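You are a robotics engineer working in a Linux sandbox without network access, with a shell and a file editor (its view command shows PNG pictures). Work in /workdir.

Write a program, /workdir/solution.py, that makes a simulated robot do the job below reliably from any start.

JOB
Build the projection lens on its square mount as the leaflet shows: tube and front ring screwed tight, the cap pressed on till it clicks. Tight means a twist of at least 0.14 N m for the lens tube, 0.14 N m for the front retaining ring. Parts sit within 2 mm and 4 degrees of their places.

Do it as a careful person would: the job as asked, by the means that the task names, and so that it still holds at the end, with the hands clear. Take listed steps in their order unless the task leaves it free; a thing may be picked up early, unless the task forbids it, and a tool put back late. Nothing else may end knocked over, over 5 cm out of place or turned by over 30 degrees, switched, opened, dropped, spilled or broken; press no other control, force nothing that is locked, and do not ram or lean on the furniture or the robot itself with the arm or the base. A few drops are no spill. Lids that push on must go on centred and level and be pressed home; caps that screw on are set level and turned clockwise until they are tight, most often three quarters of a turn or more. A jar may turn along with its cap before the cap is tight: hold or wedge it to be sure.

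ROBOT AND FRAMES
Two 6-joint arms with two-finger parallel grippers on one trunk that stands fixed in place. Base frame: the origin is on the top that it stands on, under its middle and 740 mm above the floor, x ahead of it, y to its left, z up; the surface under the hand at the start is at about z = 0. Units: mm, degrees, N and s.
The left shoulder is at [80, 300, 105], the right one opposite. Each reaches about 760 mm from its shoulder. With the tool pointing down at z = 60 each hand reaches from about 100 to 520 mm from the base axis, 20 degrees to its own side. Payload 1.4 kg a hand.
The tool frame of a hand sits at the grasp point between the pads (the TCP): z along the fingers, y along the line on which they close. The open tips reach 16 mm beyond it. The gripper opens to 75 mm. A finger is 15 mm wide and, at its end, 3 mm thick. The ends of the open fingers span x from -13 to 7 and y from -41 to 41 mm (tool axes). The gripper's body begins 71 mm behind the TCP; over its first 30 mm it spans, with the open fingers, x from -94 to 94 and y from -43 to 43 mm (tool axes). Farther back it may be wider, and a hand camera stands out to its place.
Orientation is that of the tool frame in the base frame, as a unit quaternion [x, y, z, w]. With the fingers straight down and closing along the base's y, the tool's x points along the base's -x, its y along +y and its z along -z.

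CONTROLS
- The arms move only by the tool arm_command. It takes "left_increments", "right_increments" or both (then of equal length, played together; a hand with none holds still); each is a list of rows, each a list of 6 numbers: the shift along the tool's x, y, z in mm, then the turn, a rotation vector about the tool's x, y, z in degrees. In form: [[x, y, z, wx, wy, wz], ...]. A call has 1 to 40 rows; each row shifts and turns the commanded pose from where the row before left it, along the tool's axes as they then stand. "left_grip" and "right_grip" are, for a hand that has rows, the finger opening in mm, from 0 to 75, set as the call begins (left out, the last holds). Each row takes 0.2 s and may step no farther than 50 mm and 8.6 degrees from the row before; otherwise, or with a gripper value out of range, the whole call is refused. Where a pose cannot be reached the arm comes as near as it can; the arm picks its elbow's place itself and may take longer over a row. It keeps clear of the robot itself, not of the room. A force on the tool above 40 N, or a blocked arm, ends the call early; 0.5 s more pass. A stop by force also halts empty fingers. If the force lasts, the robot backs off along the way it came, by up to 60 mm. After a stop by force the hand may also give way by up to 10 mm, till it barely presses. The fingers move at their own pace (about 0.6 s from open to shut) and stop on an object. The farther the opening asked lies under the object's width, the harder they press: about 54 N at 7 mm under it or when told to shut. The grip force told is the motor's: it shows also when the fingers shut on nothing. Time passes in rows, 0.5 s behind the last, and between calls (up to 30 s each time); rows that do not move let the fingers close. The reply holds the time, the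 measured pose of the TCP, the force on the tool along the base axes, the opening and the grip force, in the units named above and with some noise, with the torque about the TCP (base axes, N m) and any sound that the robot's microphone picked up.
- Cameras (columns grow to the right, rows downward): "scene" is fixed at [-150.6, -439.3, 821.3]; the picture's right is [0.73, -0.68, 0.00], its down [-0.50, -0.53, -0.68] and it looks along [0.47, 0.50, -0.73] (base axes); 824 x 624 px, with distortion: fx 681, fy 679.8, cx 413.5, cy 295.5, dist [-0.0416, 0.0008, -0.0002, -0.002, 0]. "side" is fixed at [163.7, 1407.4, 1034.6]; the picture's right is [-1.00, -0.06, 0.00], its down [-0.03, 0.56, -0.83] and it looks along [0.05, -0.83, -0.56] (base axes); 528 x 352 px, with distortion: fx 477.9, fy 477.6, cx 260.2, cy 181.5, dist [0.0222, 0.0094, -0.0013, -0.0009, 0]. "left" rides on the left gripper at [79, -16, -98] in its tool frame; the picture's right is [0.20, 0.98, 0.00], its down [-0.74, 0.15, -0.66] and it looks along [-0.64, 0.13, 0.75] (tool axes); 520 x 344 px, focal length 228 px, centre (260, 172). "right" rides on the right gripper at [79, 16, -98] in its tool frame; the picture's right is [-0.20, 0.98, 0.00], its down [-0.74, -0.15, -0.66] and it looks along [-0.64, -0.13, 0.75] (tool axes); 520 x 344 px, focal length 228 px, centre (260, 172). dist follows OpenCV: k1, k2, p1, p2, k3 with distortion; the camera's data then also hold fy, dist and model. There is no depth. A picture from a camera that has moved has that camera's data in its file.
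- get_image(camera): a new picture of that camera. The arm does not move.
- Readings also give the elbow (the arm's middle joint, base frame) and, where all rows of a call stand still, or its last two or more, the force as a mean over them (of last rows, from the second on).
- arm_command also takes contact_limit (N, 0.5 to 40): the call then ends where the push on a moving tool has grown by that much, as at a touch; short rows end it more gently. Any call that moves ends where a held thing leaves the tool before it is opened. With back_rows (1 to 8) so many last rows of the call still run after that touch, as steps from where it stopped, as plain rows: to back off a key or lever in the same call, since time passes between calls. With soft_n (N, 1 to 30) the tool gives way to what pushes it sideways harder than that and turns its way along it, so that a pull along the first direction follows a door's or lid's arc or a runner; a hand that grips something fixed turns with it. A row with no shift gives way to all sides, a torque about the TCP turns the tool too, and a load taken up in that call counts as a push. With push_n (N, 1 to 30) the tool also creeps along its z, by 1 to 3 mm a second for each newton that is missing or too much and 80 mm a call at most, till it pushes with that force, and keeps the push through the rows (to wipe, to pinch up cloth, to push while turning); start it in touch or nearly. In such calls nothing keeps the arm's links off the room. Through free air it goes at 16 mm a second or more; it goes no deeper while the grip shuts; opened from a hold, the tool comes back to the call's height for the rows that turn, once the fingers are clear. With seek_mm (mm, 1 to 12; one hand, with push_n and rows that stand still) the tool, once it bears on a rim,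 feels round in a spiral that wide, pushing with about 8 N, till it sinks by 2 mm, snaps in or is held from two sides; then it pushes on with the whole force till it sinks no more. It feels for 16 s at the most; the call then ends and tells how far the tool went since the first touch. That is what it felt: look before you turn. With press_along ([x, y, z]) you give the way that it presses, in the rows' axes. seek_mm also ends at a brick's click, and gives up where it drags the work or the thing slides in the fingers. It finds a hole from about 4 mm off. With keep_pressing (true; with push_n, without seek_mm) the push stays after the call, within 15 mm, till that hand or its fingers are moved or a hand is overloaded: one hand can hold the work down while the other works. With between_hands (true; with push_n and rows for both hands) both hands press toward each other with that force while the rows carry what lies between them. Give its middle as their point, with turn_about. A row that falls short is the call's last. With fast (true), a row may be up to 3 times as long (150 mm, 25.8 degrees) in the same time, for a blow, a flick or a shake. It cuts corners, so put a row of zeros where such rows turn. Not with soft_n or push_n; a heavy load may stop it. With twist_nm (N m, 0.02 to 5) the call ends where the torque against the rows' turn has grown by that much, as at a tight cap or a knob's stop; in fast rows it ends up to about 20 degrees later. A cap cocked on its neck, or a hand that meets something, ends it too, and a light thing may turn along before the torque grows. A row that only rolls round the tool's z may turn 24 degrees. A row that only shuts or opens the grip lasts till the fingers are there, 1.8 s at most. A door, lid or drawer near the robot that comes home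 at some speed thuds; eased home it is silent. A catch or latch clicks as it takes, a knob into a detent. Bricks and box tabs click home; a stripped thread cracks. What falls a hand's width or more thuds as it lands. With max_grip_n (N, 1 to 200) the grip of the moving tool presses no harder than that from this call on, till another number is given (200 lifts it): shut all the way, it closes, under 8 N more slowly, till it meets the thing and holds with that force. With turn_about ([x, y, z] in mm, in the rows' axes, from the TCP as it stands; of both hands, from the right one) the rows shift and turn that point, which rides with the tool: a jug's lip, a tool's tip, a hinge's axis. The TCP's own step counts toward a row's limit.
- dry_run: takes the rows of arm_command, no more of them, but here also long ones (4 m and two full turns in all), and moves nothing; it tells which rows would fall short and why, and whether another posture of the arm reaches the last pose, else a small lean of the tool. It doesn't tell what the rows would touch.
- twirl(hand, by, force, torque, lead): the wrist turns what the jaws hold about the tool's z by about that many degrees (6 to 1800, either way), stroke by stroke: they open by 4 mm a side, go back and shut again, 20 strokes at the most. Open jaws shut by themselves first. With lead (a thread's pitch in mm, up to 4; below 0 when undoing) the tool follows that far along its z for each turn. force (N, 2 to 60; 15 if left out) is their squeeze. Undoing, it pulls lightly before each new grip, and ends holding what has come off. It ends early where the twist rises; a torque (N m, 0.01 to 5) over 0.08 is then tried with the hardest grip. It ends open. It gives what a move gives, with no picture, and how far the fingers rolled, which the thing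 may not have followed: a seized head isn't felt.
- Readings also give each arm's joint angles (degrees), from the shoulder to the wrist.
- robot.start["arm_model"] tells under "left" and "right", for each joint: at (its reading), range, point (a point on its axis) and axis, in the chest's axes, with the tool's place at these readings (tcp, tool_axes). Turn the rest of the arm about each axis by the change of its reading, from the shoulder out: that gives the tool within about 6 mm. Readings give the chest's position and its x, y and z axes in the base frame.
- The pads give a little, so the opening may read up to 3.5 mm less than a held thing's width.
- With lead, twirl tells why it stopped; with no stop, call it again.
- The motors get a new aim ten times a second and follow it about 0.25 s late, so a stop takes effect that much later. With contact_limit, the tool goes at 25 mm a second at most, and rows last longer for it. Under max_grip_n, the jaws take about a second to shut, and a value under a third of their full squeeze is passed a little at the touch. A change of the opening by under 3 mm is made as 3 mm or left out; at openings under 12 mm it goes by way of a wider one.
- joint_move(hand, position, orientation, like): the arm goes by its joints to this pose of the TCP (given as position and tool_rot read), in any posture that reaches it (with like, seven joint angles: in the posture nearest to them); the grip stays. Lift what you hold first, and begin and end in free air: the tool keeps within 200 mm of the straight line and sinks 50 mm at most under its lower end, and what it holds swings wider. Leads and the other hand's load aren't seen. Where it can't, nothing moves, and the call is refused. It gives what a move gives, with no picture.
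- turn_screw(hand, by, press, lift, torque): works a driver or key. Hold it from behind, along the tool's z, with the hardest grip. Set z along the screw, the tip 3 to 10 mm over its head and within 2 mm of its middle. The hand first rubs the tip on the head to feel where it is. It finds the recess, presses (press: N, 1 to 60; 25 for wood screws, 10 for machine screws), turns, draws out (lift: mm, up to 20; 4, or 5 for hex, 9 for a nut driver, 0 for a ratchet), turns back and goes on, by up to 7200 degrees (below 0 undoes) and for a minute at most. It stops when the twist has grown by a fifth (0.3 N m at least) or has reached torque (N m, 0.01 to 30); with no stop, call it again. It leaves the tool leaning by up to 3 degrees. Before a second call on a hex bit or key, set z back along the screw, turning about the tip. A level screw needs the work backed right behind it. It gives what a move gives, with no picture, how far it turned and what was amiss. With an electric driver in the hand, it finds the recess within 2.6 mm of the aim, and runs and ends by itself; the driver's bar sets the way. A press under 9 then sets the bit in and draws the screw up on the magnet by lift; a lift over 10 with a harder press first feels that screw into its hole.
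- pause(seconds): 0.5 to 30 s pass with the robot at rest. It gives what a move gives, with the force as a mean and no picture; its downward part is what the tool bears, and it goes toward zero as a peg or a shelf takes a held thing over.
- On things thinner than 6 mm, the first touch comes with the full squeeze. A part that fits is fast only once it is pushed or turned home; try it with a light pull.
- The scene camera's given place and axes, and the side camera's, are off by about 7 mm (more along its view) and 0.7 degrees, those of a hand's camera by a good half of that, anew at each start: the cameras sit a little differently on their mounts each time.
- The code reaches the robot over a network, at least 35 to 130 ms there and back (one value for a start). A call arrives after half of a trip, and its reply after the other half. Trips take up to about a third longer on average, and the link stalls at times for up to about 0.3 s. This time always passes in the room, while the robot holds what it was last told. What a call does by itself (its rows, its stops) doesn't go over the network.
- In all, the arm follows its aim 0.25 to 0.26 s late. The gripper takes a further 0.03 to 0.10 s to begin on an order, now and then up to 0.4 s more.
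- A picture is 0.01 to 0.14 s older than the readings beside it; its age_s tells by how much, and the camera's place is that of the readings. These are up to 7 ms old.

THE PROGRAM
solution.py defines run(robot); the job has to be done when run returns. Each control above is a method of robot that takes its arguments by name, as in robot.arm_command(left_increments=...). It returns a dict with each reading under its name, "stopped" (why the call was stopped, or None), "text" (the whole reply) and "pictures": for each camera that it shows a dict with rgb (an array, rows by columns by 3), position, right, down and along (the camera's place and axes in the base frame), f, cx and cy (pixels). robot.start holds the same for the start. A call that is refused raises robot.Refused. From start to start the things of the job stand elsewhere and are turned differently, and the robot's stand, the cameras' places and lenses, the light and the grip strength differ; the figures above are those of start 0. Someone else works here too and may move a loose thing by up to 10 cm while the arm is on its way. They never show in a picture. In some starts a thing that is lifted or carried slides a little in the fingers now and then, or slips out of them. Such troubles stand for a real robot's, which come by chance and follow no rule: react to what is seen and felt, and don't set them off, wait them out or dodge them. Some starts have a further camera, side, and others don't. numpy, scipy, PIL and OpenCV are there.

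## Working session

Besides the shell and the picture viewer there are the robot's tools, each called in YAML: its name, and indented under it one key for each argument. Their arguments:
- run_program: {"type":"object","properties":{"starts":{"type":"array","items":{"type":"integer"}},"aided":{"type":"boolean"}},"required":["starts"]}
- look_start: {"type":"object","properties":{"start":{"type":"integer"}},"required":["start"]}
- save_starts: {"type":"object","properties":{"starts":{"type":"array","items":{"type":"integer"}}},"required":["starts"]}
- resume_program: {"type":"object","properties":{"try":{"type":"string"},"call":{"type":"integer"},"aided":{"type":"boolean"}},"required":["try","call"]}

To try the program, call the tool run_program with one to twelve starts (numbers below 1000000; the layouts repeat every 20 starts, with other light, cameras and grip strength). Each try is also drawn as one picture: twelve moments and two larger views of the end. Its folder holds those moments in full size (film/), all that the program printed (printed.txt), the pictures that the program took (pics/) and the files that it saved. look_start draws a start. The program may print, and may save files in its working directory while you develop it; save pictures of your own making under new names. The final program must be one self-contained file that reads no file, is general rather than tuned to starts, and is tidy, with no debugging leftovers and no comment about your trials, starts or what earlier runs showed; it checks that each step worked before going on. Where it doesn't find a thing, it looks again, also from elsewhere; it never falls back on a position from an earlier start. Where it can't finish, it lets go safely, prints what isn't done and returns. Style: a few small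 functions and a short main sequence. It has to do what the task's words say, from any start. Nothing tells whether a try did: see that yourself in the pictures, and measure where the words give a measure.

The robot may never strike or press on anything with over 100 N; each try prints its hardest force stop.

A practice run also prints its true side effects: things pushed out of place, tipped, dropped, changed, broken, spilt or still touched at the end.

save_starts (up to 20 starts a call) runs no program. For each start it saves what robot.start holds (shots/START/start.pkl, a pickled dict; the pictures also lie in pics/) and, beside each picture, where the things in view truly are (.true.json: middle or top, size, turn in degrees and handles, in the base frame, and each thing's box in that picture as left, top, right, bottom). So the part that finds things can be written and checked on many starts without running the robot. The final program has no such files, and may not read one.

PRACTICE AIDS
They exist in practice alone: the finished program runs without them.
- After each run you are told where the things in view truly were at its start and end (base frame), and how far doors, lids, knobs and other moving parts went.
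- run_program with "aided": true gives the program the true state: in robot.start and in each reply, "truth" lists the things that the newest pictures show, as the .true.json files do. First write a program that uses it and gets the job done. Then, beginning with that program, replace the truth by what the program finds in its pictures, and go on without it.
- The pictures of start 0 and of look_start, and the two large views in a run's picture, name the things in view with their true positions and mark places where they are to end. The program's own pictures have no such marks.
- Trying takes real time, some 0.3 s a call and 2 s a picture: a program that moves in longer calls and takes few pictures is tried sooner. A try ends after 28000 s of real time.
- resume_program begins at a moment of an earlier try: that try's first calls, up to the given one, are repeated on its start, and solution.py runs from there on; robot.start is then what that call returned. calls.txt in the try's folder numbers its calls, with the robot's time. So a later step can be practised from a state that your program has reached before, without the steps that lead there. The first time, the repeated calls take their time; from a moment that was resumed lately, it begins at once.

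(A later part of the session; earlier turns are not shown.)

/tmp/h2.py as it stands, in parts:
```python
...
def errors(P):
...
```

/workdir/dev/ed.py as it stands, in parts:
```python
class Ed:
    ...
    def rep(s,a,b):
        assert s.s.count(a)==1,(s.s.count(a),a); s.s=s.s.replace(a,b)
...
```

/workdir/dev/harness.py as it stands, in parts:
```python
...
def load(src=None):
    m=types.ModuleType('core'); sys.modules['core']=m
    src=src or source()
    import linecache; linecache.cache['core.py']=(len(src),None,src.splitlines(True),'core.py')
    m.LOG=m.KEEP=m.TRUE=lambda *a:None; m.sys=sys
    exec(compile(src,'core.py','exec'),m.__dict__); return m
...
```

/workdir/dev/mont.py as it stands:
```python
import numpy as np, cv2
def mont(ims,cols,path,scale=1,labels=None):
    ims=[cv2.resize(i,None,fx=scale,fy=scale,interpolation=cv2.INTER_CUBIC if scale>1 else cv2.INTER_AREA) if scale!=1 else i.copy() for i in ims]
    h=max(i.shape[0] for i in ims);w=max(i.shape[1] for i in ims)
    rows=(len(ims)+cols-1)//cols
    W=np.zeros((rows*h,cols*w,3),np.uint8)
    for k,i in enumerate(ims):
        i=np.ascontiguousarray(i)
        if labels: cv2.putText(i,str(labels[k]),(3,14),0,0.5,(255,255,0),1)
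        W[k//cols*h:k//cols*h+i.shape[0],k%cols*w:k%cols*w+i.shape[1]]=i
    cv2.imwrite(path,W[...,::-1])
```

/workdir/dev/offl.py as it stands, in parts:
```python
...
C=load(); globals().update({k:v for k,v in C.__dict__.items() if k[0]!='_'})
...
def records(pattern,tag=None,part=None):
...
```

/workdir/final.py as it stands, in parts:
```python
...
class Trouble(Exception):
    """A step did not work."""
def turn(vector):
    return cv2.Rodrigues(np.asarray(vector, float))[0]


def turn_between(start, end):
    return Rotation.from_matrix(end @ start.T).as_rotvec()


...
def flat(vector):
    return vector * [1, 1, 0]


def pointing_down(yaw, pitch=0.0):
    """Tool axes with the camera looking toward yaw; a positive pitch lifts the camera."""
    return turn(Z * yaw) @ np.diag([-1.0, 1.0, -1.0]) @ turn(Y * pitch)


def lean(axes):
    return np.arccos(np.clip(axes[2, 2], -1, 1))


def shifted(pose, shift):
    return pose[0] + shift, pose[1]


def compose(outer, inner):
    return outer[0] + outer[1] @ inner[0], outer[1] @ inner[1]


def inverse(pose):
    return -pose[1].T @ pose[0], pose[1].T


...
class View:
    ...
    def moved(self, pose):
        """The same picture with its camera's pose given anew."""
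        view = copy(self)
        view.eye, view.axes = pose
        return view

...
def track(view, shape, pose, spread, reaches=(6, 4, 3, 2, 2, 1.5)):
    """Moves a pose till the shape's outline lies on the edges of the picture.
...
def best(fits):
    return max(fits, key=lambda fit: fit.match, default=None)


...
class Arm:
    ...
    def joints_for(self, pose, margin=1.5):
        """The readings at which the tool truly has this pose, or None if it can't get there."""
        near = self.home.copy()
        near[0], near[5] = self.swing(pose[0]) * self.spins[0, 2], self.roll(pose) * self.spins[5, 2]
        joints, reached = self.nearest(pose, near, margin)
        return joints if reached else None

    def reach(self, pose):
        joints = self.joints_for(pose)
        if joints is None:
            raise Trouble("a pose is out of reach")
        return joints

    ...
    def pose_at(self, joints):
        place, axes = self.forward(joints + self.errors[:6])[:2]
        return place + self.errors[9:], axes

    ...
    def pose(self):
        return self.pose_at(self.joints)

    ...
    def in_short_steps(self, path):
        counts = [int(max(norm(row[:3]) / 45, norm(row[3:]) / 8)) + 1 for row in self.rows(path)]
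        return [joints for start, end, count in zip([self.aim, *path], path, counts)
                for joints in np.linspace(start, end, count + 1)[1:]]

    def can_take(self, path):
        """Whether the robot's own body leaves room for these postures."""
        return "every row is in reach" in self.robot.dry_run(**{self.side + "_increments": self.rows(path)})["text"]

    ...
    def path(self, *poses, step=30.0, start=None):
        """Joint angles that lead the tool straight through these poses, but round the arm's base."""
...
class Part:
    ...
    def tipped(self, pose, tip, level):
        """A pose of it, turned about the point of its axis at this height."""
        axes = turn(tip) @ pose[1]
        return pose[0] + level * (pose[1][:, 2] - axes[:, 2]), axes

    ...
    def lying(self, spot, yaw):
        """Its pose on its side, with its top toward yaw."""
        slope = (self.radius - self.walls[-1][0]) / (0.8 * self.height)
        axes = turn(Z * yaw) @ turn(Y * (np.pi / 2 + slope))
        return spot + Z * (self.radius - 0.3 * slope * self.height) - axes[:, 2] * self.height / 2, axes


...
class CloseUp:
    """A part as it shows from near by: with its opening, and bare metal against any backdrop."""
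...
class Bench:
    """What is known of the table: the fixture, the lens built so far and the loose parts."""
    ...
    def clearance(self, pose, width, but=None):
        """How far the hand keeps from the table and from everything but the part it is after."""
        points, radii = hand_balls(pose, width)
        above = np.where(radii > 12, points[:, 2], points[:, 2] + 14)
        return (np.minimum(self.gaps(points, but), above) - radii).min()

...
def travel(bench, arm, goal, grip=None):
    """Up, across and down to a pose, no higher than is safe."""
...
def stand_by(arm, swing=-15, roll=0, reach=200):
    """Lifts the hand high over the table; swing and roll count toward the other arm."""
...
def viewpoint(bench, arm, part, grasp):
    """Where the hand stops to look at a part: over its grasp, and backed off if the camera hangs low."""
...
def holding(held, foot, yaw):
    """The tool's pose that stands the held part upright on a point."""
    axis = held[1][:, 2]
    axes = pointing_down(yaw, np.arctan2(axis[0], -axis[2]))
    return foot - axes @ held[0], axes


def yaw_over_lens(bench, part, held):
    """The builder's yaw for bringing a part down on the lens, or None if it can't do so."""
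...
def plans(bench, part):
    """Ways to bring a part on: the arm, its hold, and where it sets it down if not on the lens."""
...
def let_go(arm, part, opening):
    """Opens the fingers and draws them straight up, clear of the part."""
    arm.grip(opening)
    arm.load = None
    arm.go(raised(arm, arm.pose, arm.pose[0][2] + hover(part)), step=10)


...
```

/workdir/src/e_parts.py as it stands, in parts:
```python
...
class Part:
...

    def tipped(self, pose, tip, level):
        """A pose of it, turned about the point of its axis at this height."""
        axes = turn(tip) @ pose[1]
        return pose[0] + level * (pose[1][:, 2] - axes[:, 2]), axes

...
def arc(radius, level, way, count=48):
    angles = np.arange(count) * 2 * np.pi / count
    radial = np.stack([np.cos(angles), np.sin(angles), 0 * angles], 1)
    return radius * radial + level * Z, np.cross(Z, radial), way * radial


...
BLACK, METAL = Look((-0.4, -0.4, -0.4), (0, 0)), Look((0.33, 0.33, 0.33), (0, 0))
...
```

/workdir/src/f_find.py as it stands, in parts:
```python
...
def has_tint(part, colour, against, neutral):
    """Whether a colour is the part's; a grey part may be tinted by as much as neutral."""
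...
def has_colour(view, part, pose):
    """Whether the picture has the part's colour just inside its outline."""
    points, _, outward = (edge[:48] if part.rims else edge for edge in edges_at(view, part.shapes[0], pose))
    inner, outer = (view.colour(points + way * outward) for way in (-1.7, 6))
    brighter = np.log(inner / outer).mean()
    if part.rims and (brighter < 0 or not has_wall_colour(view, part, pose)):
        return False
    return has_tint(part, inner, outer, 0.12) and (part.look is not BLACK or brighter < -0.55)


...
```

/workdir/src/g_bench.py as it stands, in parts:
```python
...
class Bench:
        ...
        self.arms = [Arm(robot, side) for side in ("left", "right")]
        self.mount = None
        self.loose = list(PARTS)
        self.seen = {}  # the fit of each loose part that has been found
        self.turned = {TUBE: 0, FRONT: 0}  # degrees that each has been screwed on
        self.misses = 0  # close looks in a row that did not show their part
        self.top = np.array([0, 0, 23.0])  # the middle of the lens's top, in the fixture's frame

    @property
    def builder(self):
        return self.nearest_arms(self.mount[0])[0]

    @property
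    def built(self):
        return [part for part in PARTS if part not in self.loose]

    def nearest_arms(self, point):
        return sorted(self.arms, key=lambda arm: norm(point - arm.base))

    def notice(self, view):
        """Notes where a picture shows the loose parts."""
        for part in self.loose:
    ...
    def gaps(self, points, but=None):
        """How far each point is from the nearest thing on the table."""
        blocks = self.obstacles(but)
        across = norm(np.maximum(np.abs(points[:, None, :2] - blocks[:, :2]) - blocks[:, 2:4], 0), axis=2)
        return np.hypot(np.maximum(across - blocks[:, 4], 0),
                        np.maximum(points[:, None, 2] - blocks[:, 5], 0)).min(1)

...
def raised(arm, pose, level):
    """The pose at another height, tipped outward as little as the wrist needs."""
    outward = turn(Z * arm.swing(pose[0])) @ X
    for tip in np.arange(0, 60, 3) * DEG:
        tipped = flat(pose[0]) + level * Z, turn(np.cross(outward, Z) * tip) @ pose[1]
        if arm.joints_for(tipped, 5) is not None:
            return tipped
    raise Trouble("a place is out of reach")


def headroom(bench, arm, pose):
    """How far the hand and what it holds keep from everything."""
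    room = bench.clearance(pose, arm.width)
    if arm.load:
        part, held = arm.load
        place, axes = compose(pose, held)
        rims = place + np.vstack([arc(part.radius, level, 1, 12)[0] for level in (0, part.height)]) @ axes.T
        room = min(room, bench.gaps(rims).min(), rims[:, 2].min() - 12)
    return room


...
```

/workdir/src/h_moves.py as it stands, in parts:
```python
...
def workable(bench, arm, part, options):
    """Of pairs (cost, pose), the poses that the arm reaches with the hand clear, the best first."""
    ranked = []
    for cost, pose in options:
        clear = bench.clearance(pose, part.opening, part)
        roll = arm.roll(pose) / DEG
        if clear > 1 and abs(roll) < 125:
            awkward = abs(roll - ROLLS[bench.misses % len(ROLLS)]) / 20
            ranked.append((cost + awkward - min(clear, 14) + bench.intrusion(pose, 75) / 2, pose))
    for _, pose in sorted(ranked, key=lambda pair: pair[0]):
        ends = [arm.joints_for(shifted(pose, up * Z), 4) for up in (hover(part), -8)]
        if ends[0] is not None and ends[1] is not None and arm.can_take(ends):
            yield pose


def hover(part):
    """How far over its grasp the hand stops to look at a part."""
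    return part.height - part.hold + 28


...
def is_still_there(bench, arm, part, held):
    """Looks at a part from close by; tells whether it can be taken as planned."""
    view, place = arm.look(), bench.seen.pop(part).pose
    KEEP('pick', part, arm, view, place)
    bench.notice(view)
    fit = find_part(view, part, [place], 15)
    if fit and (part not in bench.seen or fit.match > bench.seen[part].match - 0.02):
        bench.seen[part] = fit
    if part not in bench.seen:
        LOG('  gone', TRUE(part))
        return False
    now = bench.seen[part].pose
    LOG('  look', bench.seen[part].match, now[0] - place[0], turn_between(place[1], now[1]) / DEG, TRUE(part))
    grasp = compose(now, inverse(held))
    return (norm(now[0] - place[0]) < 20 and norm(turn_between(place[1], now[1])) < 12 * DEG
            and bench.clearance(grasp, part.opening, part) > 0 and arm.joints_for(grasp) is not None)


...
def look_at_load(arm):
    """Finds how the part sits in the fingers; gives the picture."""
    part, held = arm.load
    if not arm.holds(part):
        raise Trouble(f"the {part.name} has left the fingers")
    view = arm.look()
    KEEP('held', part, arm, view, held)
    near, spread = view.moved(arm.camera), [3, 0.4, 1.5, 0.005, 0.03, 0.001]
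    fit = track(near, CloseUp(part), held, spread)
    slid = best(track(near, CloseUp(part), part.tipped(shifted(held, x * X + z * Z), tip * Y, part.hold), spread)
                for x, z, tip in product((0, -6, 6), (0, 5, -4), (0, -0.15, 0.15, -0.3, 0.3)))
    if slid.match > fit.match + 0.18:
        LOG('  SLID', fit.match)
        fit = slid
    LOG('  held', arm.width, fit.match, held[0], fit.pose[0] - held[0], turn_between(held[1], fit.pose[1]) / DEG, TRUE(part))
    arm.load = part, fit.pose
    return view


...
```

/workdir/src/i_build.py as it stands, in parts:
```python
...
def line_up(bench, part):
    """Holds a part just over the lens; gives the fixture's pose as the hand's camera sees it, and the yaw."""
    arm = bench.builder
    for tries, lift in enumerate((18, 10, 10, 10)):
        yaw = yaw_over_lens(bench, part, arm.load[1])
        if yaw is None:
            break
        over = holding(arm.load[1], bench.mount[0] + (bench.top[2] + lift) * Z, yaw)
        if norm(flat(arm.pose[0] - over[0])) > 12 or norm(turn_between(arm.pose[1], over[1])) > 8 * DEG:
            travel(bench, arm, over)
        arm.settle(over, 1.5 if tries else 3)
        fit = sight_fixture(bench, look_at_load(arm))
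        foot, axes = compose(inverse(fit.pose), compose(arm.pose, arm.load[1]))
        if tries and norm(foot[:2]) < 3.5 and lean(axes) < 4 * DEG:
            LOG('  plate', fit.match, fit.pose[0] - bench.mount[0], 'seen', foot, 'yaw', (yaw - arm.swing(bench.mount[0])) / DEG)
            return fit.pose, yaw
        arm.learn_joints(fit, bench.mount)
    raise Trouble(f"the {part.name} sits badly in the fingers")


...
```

```bash
cd /workdir && cat > /tmp/a.py <<'E'
import sys; sys.path.insert(0,'/workdir/dev')
from offl import *
from multiprocessing import Pool
D=[d for pat in ('02[5-9]*','03*') for d in records(pat,'held')]
def f(i):
    d=D[i]; part=d['P']; held=d['extra']; near=d['view'].moved(d['camera']); spread=[3,.4,1.5,.005,.03,.001]
    fit=track(near,CloseUp(part),held,spread); t=time.time()
    ax=-held[1][:,2]
    slid=best(track(near,CloseUp(part),part.tipped(shifted(held,x*X+z*ax),tip*Y,part.hold+z),spread)
        for x,z,tip in product((0,-6,6),np.arange(-5,part.height-part.hold+3,5),(0,-.15,.15,-.3,.3)))
    use=slid if slid.match>fit.match+.18 else fit
    p=compose(d['pose'],use.pose)
    return d['run'],d['n'],part.name,round(fit.match,2),round(slid.match,2),np.round(slid.pose[0]-held[0],1),round(lean(compose(d['pose'],slid.pose)[1])/DEG),'T',d.get('tilt'),round(p[0][2]-d['foot'][2],1) if 'foot' in d else 0,round(time.time()-t,1)
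cv2.setNumThreads(0)
with Pool(8) as p: R=p.map(f,range(len(D)))
pickle.dump(R,open('/tmp/held.pkl','wb'))
for P in PARTS:
    r=[x for x in R if x[2]==P.name]
    print(P.name,len(r),'match',np.percentile([max(x[3],x[4]-.18) for x in r],[0,2,10,50,100]),'gain',np.percentile([x[4]-x[3] for x in r],[50,90,98,100]),r[0][-1])
for x in R:
    if x[4]-x[3]>.13 or (x[8] or 0)>6 or abs(x[9])>7 or x[3]<.36: print(*x)
E
nproc; OMP_NUM_THREADS=1 timeout 570 python3 /tmp/a.py
```

```text
2
blue lens cell 88 match [0.62 0.7  0.77 0.87 0.96] gain [0.02 0.05 0.07 0.09] 0.8
spacer ring 92 match [0.41 0.48 0.56 0.66 0.83] gain [0.   0.04 0.07 0.16] 1.0
gold lens cell 90 match [0.41 0.53 0.6  0.64 0.76] gain [0.01 0.03 0.08 0.12] 1.0
aperture stop 90 match [0.51 0.53 0.55 0.65 0.84] gain [0.01 0.05 0.12 0.2 ] 0.9
red lens cell 86 match [0.47 0.51 0.54 0.6  0.67] gain [0.01 0.03 0.04 0.05] 1.1
lens tube 87 match [0.38 0.45 0.49 0.53 0.67] gain [0.01 0.05 0.45 0.56] 5.0
ribbed grip ring 74 match [0.45 0.46 0.5  0.59 0.71] gain [0.01 0.04 0.07 0.12] 0.9
front retaining ring 68 match [0.4  0.42 0.46 0.58 0.79] gain [0.04 0.12 0.15 0.17] 1.3
orange dust cap 70 match [0.73 0.73 0.77 0.85 0.96] gain [0.02 0.07 0.12 0.15] 0.9
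025/2 380 lens tube 0.33 0.56 [-1.6 -0.6  9.8] 2 T 3 -0.4 5.3
025/3 134 spacer ring 0.65 0.69 [-1.5 -0.4 -0.1] 8 T 12 0.6 1.1
025/3 136 spacer ring 0.72 0.77 [-2.6 -0.2  1.2] 8 T 8 1.6 1.1
028/15 180 gold lens cell 0.41 0.45 [ 1.  -0.2 -2.3] 2 T 13 1.4 1.1
028/15 182 gold lens cell 0.44 0.45 [ 0.1  0.2 -3.1] 18 T 13 2.2 1.0
028/8 406 front retaining ring 0.63 0.78 [ 1.2  0.4 -2. ] 1 T 1 -4.2 1.3
028/9 204 aperture stop 0.59 0.59 [-0.6  0.2  0.8] 1 T 17 3.0 0.9
031/42 436 front retaining ring 0.4 0.54 [ 1.9  0.3 -0.9] 17 T 0 -0.7 1.3
031/44 201 aperture stop 0.51 0.67 [ 0.2  0.2 -0.2] 8 T 1 2.5 0.9
031/48 89 spacer ring 0.41 0.57 [ 1.4  0.1 -2.9] 2 T 0 -0.5 1.0
031/49 191 aperture stop 0.6 0.8 [ 1.1  0.3 -0.7] 16 T 1 -0.2 0.8
031/49 194 aperture stop 0.62 0.63 [-0.8  0.3  0.7] 1 T 15 1.3 0.8
032/20 506 orange dust cap 0.77 0.92 [ 0.5 -0.1 -0.6] 2 T 1 0.1 0.9
032/52 417 front retaining ring 0.5 0.67 [-1.6  0.1  0.7] 7 T 1 -0.5 0.5
032/59 224 lens tube 0.25 0.81 [ 3.3 -0.5 24.9] 1 T 0 -1.6 2.2
032/59 228 lens tube 0.27 0.7 [-13.8  -0.2  16.4] 16 T 15 1.0 1.2
032/59 230 lens tube 0.2 0.69 [-14.9  -0.2  16.1] 18 T 17 2.0 1.2
032/59 235 lens tube 0.36 0.7 [-5.  -0.2 10.9] 7 T 7 -0.6 4.5
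```

```bash
cd /workdir && cat dev/ed.py && cat > /tmp/e.py <<'E'
import sys; sys.path.insert(0,'/workdir/dev')
from ed import Ed
with Ed('f_find.py') as e:
    e.rep("""    return has_tint(part, inner, outer, 0.12) and (part.look is not BLACK or brighter < -0.55)""",
"""    return has_tint(part, inner, outer, 0.1 + 0.05 * abs(brighter)) and (part.look is not BLACK or brighter < -0.55)""")
with Ed('e_parts.py') as e:
    e.rep('''    def tipped(self, pose, tip, level):''','''    @property
    def play(self):
        """How far it may slide down in the fingers and still be held."""
        return self.height - self.hold + 4

    def tipped(self, pose, tip, level):''')
with Ed('g_bench.py') as e:
    e.rep('''    """The pose at another height, tipped outward as little as the wrist needs."""
    outward = turn(Z * arm.swing(pose[0])) @ X
    for tip in np.arange(0, 60, 3) * DEG:
        tipped = flat(pose[0]) + level * Z, turn(np.cross(outward, Z) * tip) @ pose[1]
''','''    """The pose at another height, tipped outward and, failing that, straightened as little as the wrist needs."""
    swing = arm.swing(pose[0])
    hinge, straighten = turn(Z * swing) @ -Y, turn_between(pose[1], pointing_down(swing))
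    for share, tip in product((0, 0.15, 0.3, 0.6, 1), np.arange(0, 60, 3) * DEG):
        tipped = flat(pose[0]) + level * Z, turn(hinge * tip) @ turn(straighten * share) @ pose[1]
''')
    e.rep('''    """How far the hand and what it holds keep from everything."""''','''    """How far the hand and what it holds keep from everything, with room for that to slide down."""''')
    e.rep('''        rims = place + np.vstack([arc(part.radius, level, 1, 12)[0] for level in (0, part.height)]) @ axes.T
        room = min(room, bench.gaps(rims).min(), rims[:, 2].min() - 12)''',
'''        rims = place + np.vstack([arc(part.radius, level, 1, 12)[0] for level in (0, part.height)]) @ axes.T
        room = min(room, bench.gaps(rims - max(0, part.play - 15) * Z).min(), rims[:, 2].min() - 12)''')
with Ed('h_moves.py') as e:
    e.rep('''        ends = [arm.joints_for(shifted(pose, up * Z), 4) for up in (hover(part), -8)]
        if ends[0] is not None and ends[1] is not None and arm.can_take(ends):
            yield pose
''','''        ends = stroke_ends(arm, part, pose, 4)
        if ends and arm.can_take(ends):
            yield pose


def stroke_ends(arm, part, grasp, margin):
    """The postures at the top and the bottom of the way down to a grasp, or None if one is out of reach."""
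    ends = [arm.joints_for(shifted(grasp, up * Z), margin) for up in (hover(part), -8)]
    return None if any(joints is None for joints in ends) else ends
'''.replace('stroke_ends','way_down'))
    e.rep('''and arm.joints_for(grasp) is not None)''','''and way_down(arm, part, grasp, 1.5) is not None)''')
    e.rep('''    slid = best(track(near, CloseUp(part), part.tipped(shifted(held, x * X + z * Z), tip * Y, part.hold), spread)
                for x, z, tip in product((0, -6, 6), (0, 5, -4), (0, -0.15, 0.15, -0.3, 0.3)))
''','''    guesses = [part.tipped(shifted(held, aside * X - down * held[1][:, 2]), tip * Y, part.hold + down)
               for aside, down, tip in product((0, -6, 6), np.arange(-5, part.play, 5), (0, -0.15, 0.15, -0.3, 0.3))]
    slid = best(track(near, CloseUp(part), guess, spread) for guess in guesses)
''')
    e.rep('''    arm.load = part, fit.pose
    return view''','''    if fit.match < 0.33:
        raise Trouble(f"the {part.name} does not show clearly in the fingers")
    arm.load = part, fit.pose
    return view''')
with Ed('i_build.py') as e:
    e.rep('''enumerate((18, 10, 10, 10))''','''enumerate((max(18, part.play + 5), 10, 10, 10))''')
    e.rep('''        if norm(flat(arm.pose[0] - over[0])) > 12 or''','''        if arm.joints_for(over, 4) is None:
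            over = raised(arm, over, over[0][2])
        if norm(flat(arm.pose[0] - over[0])) > 12 or''')
E
python3 /tmp/e.py && python3 -c "
import numpy as np
Z=np.array([0,0,1.]);print(np.cross([1,0,0],Z))"; timeout 500 python3 dev/plan20.py | grep -c -v NONE
```

```text
class Ed:
    def __init__(s,p): s.p='/workdir/src/'+p; s.s=open(s.p).read()
    def __enter__(s): return s
    def __exit__(s,e,*a):
        if e is None: open(s.p,'w').write(s.s)
    def rep(s,a,b):
        assert s.s.count(a)==1,(s.s.count(a),a); s.s=s.s.replace(a,b)
    def between(s,a,b,new):
        i=s.s.index(a); j=s.s.index(b,i) if b else len(s.s); s.s=s.s[:i]+new+s.s[j:]
[ 0. -1.  0.]
20
```

```bash
cd /workdir && cat > dev/lying.py <<'E'
"""offline: random lying tubes, kinematics of the whole fetch"""
import sys; sys.path.insert(0,'/workdir/dev')
from offl import *
import json
def truth(s):
    T={}
    for f in glob.glob(f'/workdir/shots/{s}/pics/*.true.json'):
        for t in json.load(open(f))['things']: T[t['name']]=t
    return T
rng=np.random.default_rng(int(sys.argv[1]))
C.Arm.can_take=lambda s,p:True
stat={}
def follow(s,path,grip=None,**o):
    path=s.in_short_steps(path)
    for j in path:
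        p=s.pose_at(j)
        stat['low']=min(stat['low'],B.clearance(p,s.width,TUBE))
        if s.load:
            pl,ax=compose(p,s.load[1]); rims=pl+np.vstack([arc(TUBE.radius,l,1,12)[0] for l in (0,TUBE.height)])@ax.T
            if stat['mode']=='travel': stat['load']=min(stat['load'],rims[:,2].min(),B.gaps(rims,TUBE).min()+10)
    s.aim=path[-1].copy(); s.joints=path[-1].copy()
    if grip is not None: s.width=grip
C.Arm.follow=follow
for it in range(int(sys.argv[2])):
    s=rng.integers(20)
    class R: start=pickle.load(open(f'/workdir/shots/{s}/start.pkl','rb'))
    B=Bench(R); T=truth(s); B.mount=(flat(np.array(T['square lens mount']['centre'])),np.eye(3)); B.top[2]=78.5
    for A in B.arms: A.errors[:6]=rng.normal(0,1.8*DEG,6)
    for P in PARTS[6:]: B.seen[P]=Fit((flat(np.array(T[P.name]['centre'])),np.eye(3)),None,1)
    while True:
        c=flat(np.array(T[TUBE.name]['centre']))+flat(rng.normal(0,35,3))
        if B.gaps(c[None]+10*Z)[0]>50 and min(norm(c-A.base) for A in B.arms)<470: break
    yaw=rng.uniform(0,360); B.seen[TUBE]=Fit(TUBE.lying(c,yaw*DEG),None,1); o=''; stat.update(low=99,load=99,mode='')
    try:
        for A in B.arms: stand_by(A)
        for k in range(5):
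            plan=next(plans(B,TUBE),None)
            if plan is None: o+='NONE'; break
            A,held,goal=plan; place=B.seen[TUBE].pose; g=compose(place,inverse(held)); o+=A.side[0]+'%.0f '%(180-lean(g[1])/DEG)
            over=viewpoint(B,A,TUBE,g); travel(B,A,over,grip=75); stand_by(A); travel(B,A,over,grip=75)
            del B.seen[TUBE]; A.go(shifted(g,(hover(TUBE)-13)*Z),grip=TUBE.opening); A.go(g); A.width=41; A.load=TUBE,held; A.go(shifted(g,28*Z)); stat['mode']='travel'
            if goal is None:
                y=yaw_over_lens(B,TUBE,held); over=holding(held,B.mount[0]+(78.5+44)*Z,y)
                if A.joints_for(over,4) is None: over=raised(A,over,over[0][2])
                travel(B,A,over); o+='ok tip %.0f'%(lean(compose(A.pose,held)[1])/DEG); break
            travel(B,A,shifted(goal,14*Z)); stat['mode']=''; A.go(goal); B.seen[TUBE]=Fit(compose(goal,held),None,0); let_go(A,TUBE,TUBE.opening)
    except Trouble as t: o+='TROUBLE '+str(t)+' '+traceback.format_exc().split('\n')[-6].strip()
    print(s,c[:2].round(),round(yaw),o,'hand %.0f load %.0f'%(stat['low'],stat['load']),flush=True)
E
export OMP_NUM_THREADS=1; (timeout 500 python3 dev/lying.py 1 70 > /tmp/l1.txt & timeout 500 python3 dev/lying.py 2 70 > /tmp/l2.txt; wait); cat /tmp/l1.txt /tmp/l2.txt | wc -l; cat /tmp/l1.txt /tmp/l2.txt | awk '!/ok/ || $(NF-2)<0 || $NF<8'; cat /tmp/l1.txt /tmp/l2.txt | grep -o 'tip [0-9]*' | sort | uniq -c; head -12 /tmp/l1.txt
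```

```text
140
10 [ 379. -231.] 280 r47 l0 ok tip 6 hand -5 load 14
9 [ 244. -263.] 342 r0 r47 l0 ok tip 6 hand -4 load 11
9 [ 302. -268.] 130 r47 l10 ok tip 0 hand -4 load 14
9 [ 379. -341.] 124 r47 l0 ok tip 6 hand -4 load 14
     37 tip 0
     31 tip 3
     72 tip 6
9 [ 346. -268.] 48 r0 r41 l0 ok tip 6 hand 11 load 11
10 [ 379. -231.] 280 r47 l0 ok tip 6 hand -5 load 14
7 [ 467. -454.] 246 r49 r0 ok tip 6 hand 4 load 14
12 [ 410. -198.] 77 l49 l0 ok tip 6 hand 4 load 14
13 [ 249. -305.] 76 r41 r0 ok tip 6 hand 9 load 14
12 [ 365. -164.] 261 r47 l0 ok tip 6 hand 4 load 14
10 [ 364. -275.] 135 r47 l0 ok tip 6 hand 4 load 14
13 [ 236. -350.] 350 r0 r41 r0 ok tip 6 hand 11 load 11
17 [ 221. -276.] 54 r0 r41 r0 ok tip 6 hand 11 load 11
15 [ 407. -301.] 339 r20 r47 l10 ok tip 0 hand 4 load 11
19 [ 315. -414.] 6 r0 r41 r0 ok tip 0 hand 11 load 11
4 [ 381. -600.] 140 r47 r0 ok tip 0 hand 4 load 14
```

```bash
cd /workdir && sed -i "s/        stat\['low'\]=min(stat\['low'\],B.clearance(p,s.width,TUBE))/        cl=B.clearance(p,s.width,TUBE); stat['low']=min(stat['low'],cl)\n        if cl<0: pts,rr=hand_balls(p,s.width); i=np.argmin(np.minimum(B.gaps(pts,TUBE),np.where(rr>12,pts[:,2],pts[:,2]+14))-rr); print('   ',[f.name+':'+str(f.lineno) for f in traceback.extract_stack()[-4:-1]],s.side,p[0],s.width,i%11,pts[i],round(cl))/" dev/lying.py && OMP_NUM_THREADS=1 timeout 500 python3 dev/lying.py 1 3 | head -20; OMP_NUM_THREADS=1 timeout 500 python3 dev/lying.py 2 40 | grep -A1 '^    ' | head -30
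```

```text
9 [ 346. -268.] 48 r0 r41 l0 ok tip 6 hand 11 load 11
    ['<module>:47', 'go:405'] right [161.71 -35.63  36.21] 41 5 [261.09 -72.68  20.22] -5
    ['<module>:47', 'let_go:1105', 'grip:454'] right [161.71 -35.63  36.21] 41 5 [261.09 -72.68  20.22] -5
10 [ 379. -231.] 280 r47 l0 ok tip 6 hand -5 load 14
7 [ 467. -454.] 246 r49 r0 ok tip 6 hand 4 load 14
```

```bash
cd /workdir && cat > /tmp/e.py <<'E'
import sys; sys.path.insert(0,'/workdir/dev')
from ed import Ed
with Ed('h_moves.py') as e:
    e.rep('''clear = bench.clearance(pose, part.opening, part)''','''clear = elbow_room(bench, part, pose)'''.replace('elbow_room','finger_room'))
    e.rep('''bench.clearance(grasp, part.opening, part) > 0''','''finger_room(bench, part, grasp) > 0''')
    e.rep('''def way_down(''','''def finger_room(bench, part, grasp):
    """How far the hand keeps from other things at a grasp, both open and shut."""
    return min(bench.clearance(grasp, width, part) for width in (part.opening, part.thickness))


def way_down(''')
E
python3 /tmp/e.py; export OMP_NUM_THREADS=1; (timeout 500 python3 dev/plan20.py > /tmp/p.txt & timeout 500 python3 dev/lying.py 1 70 > /tmp/l1.txt; wait); grep -c NONE /tmp/p.txt; awk '!/ok/ || $(NF-2)<0 || $NF<8' /tmp/l1.txt; wc -l /tmp/l1.txt /tmp/p.txt
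```

```text
0
  70 /tmp/l1.txt
  20 /tmp/p.txt
  90 total
```

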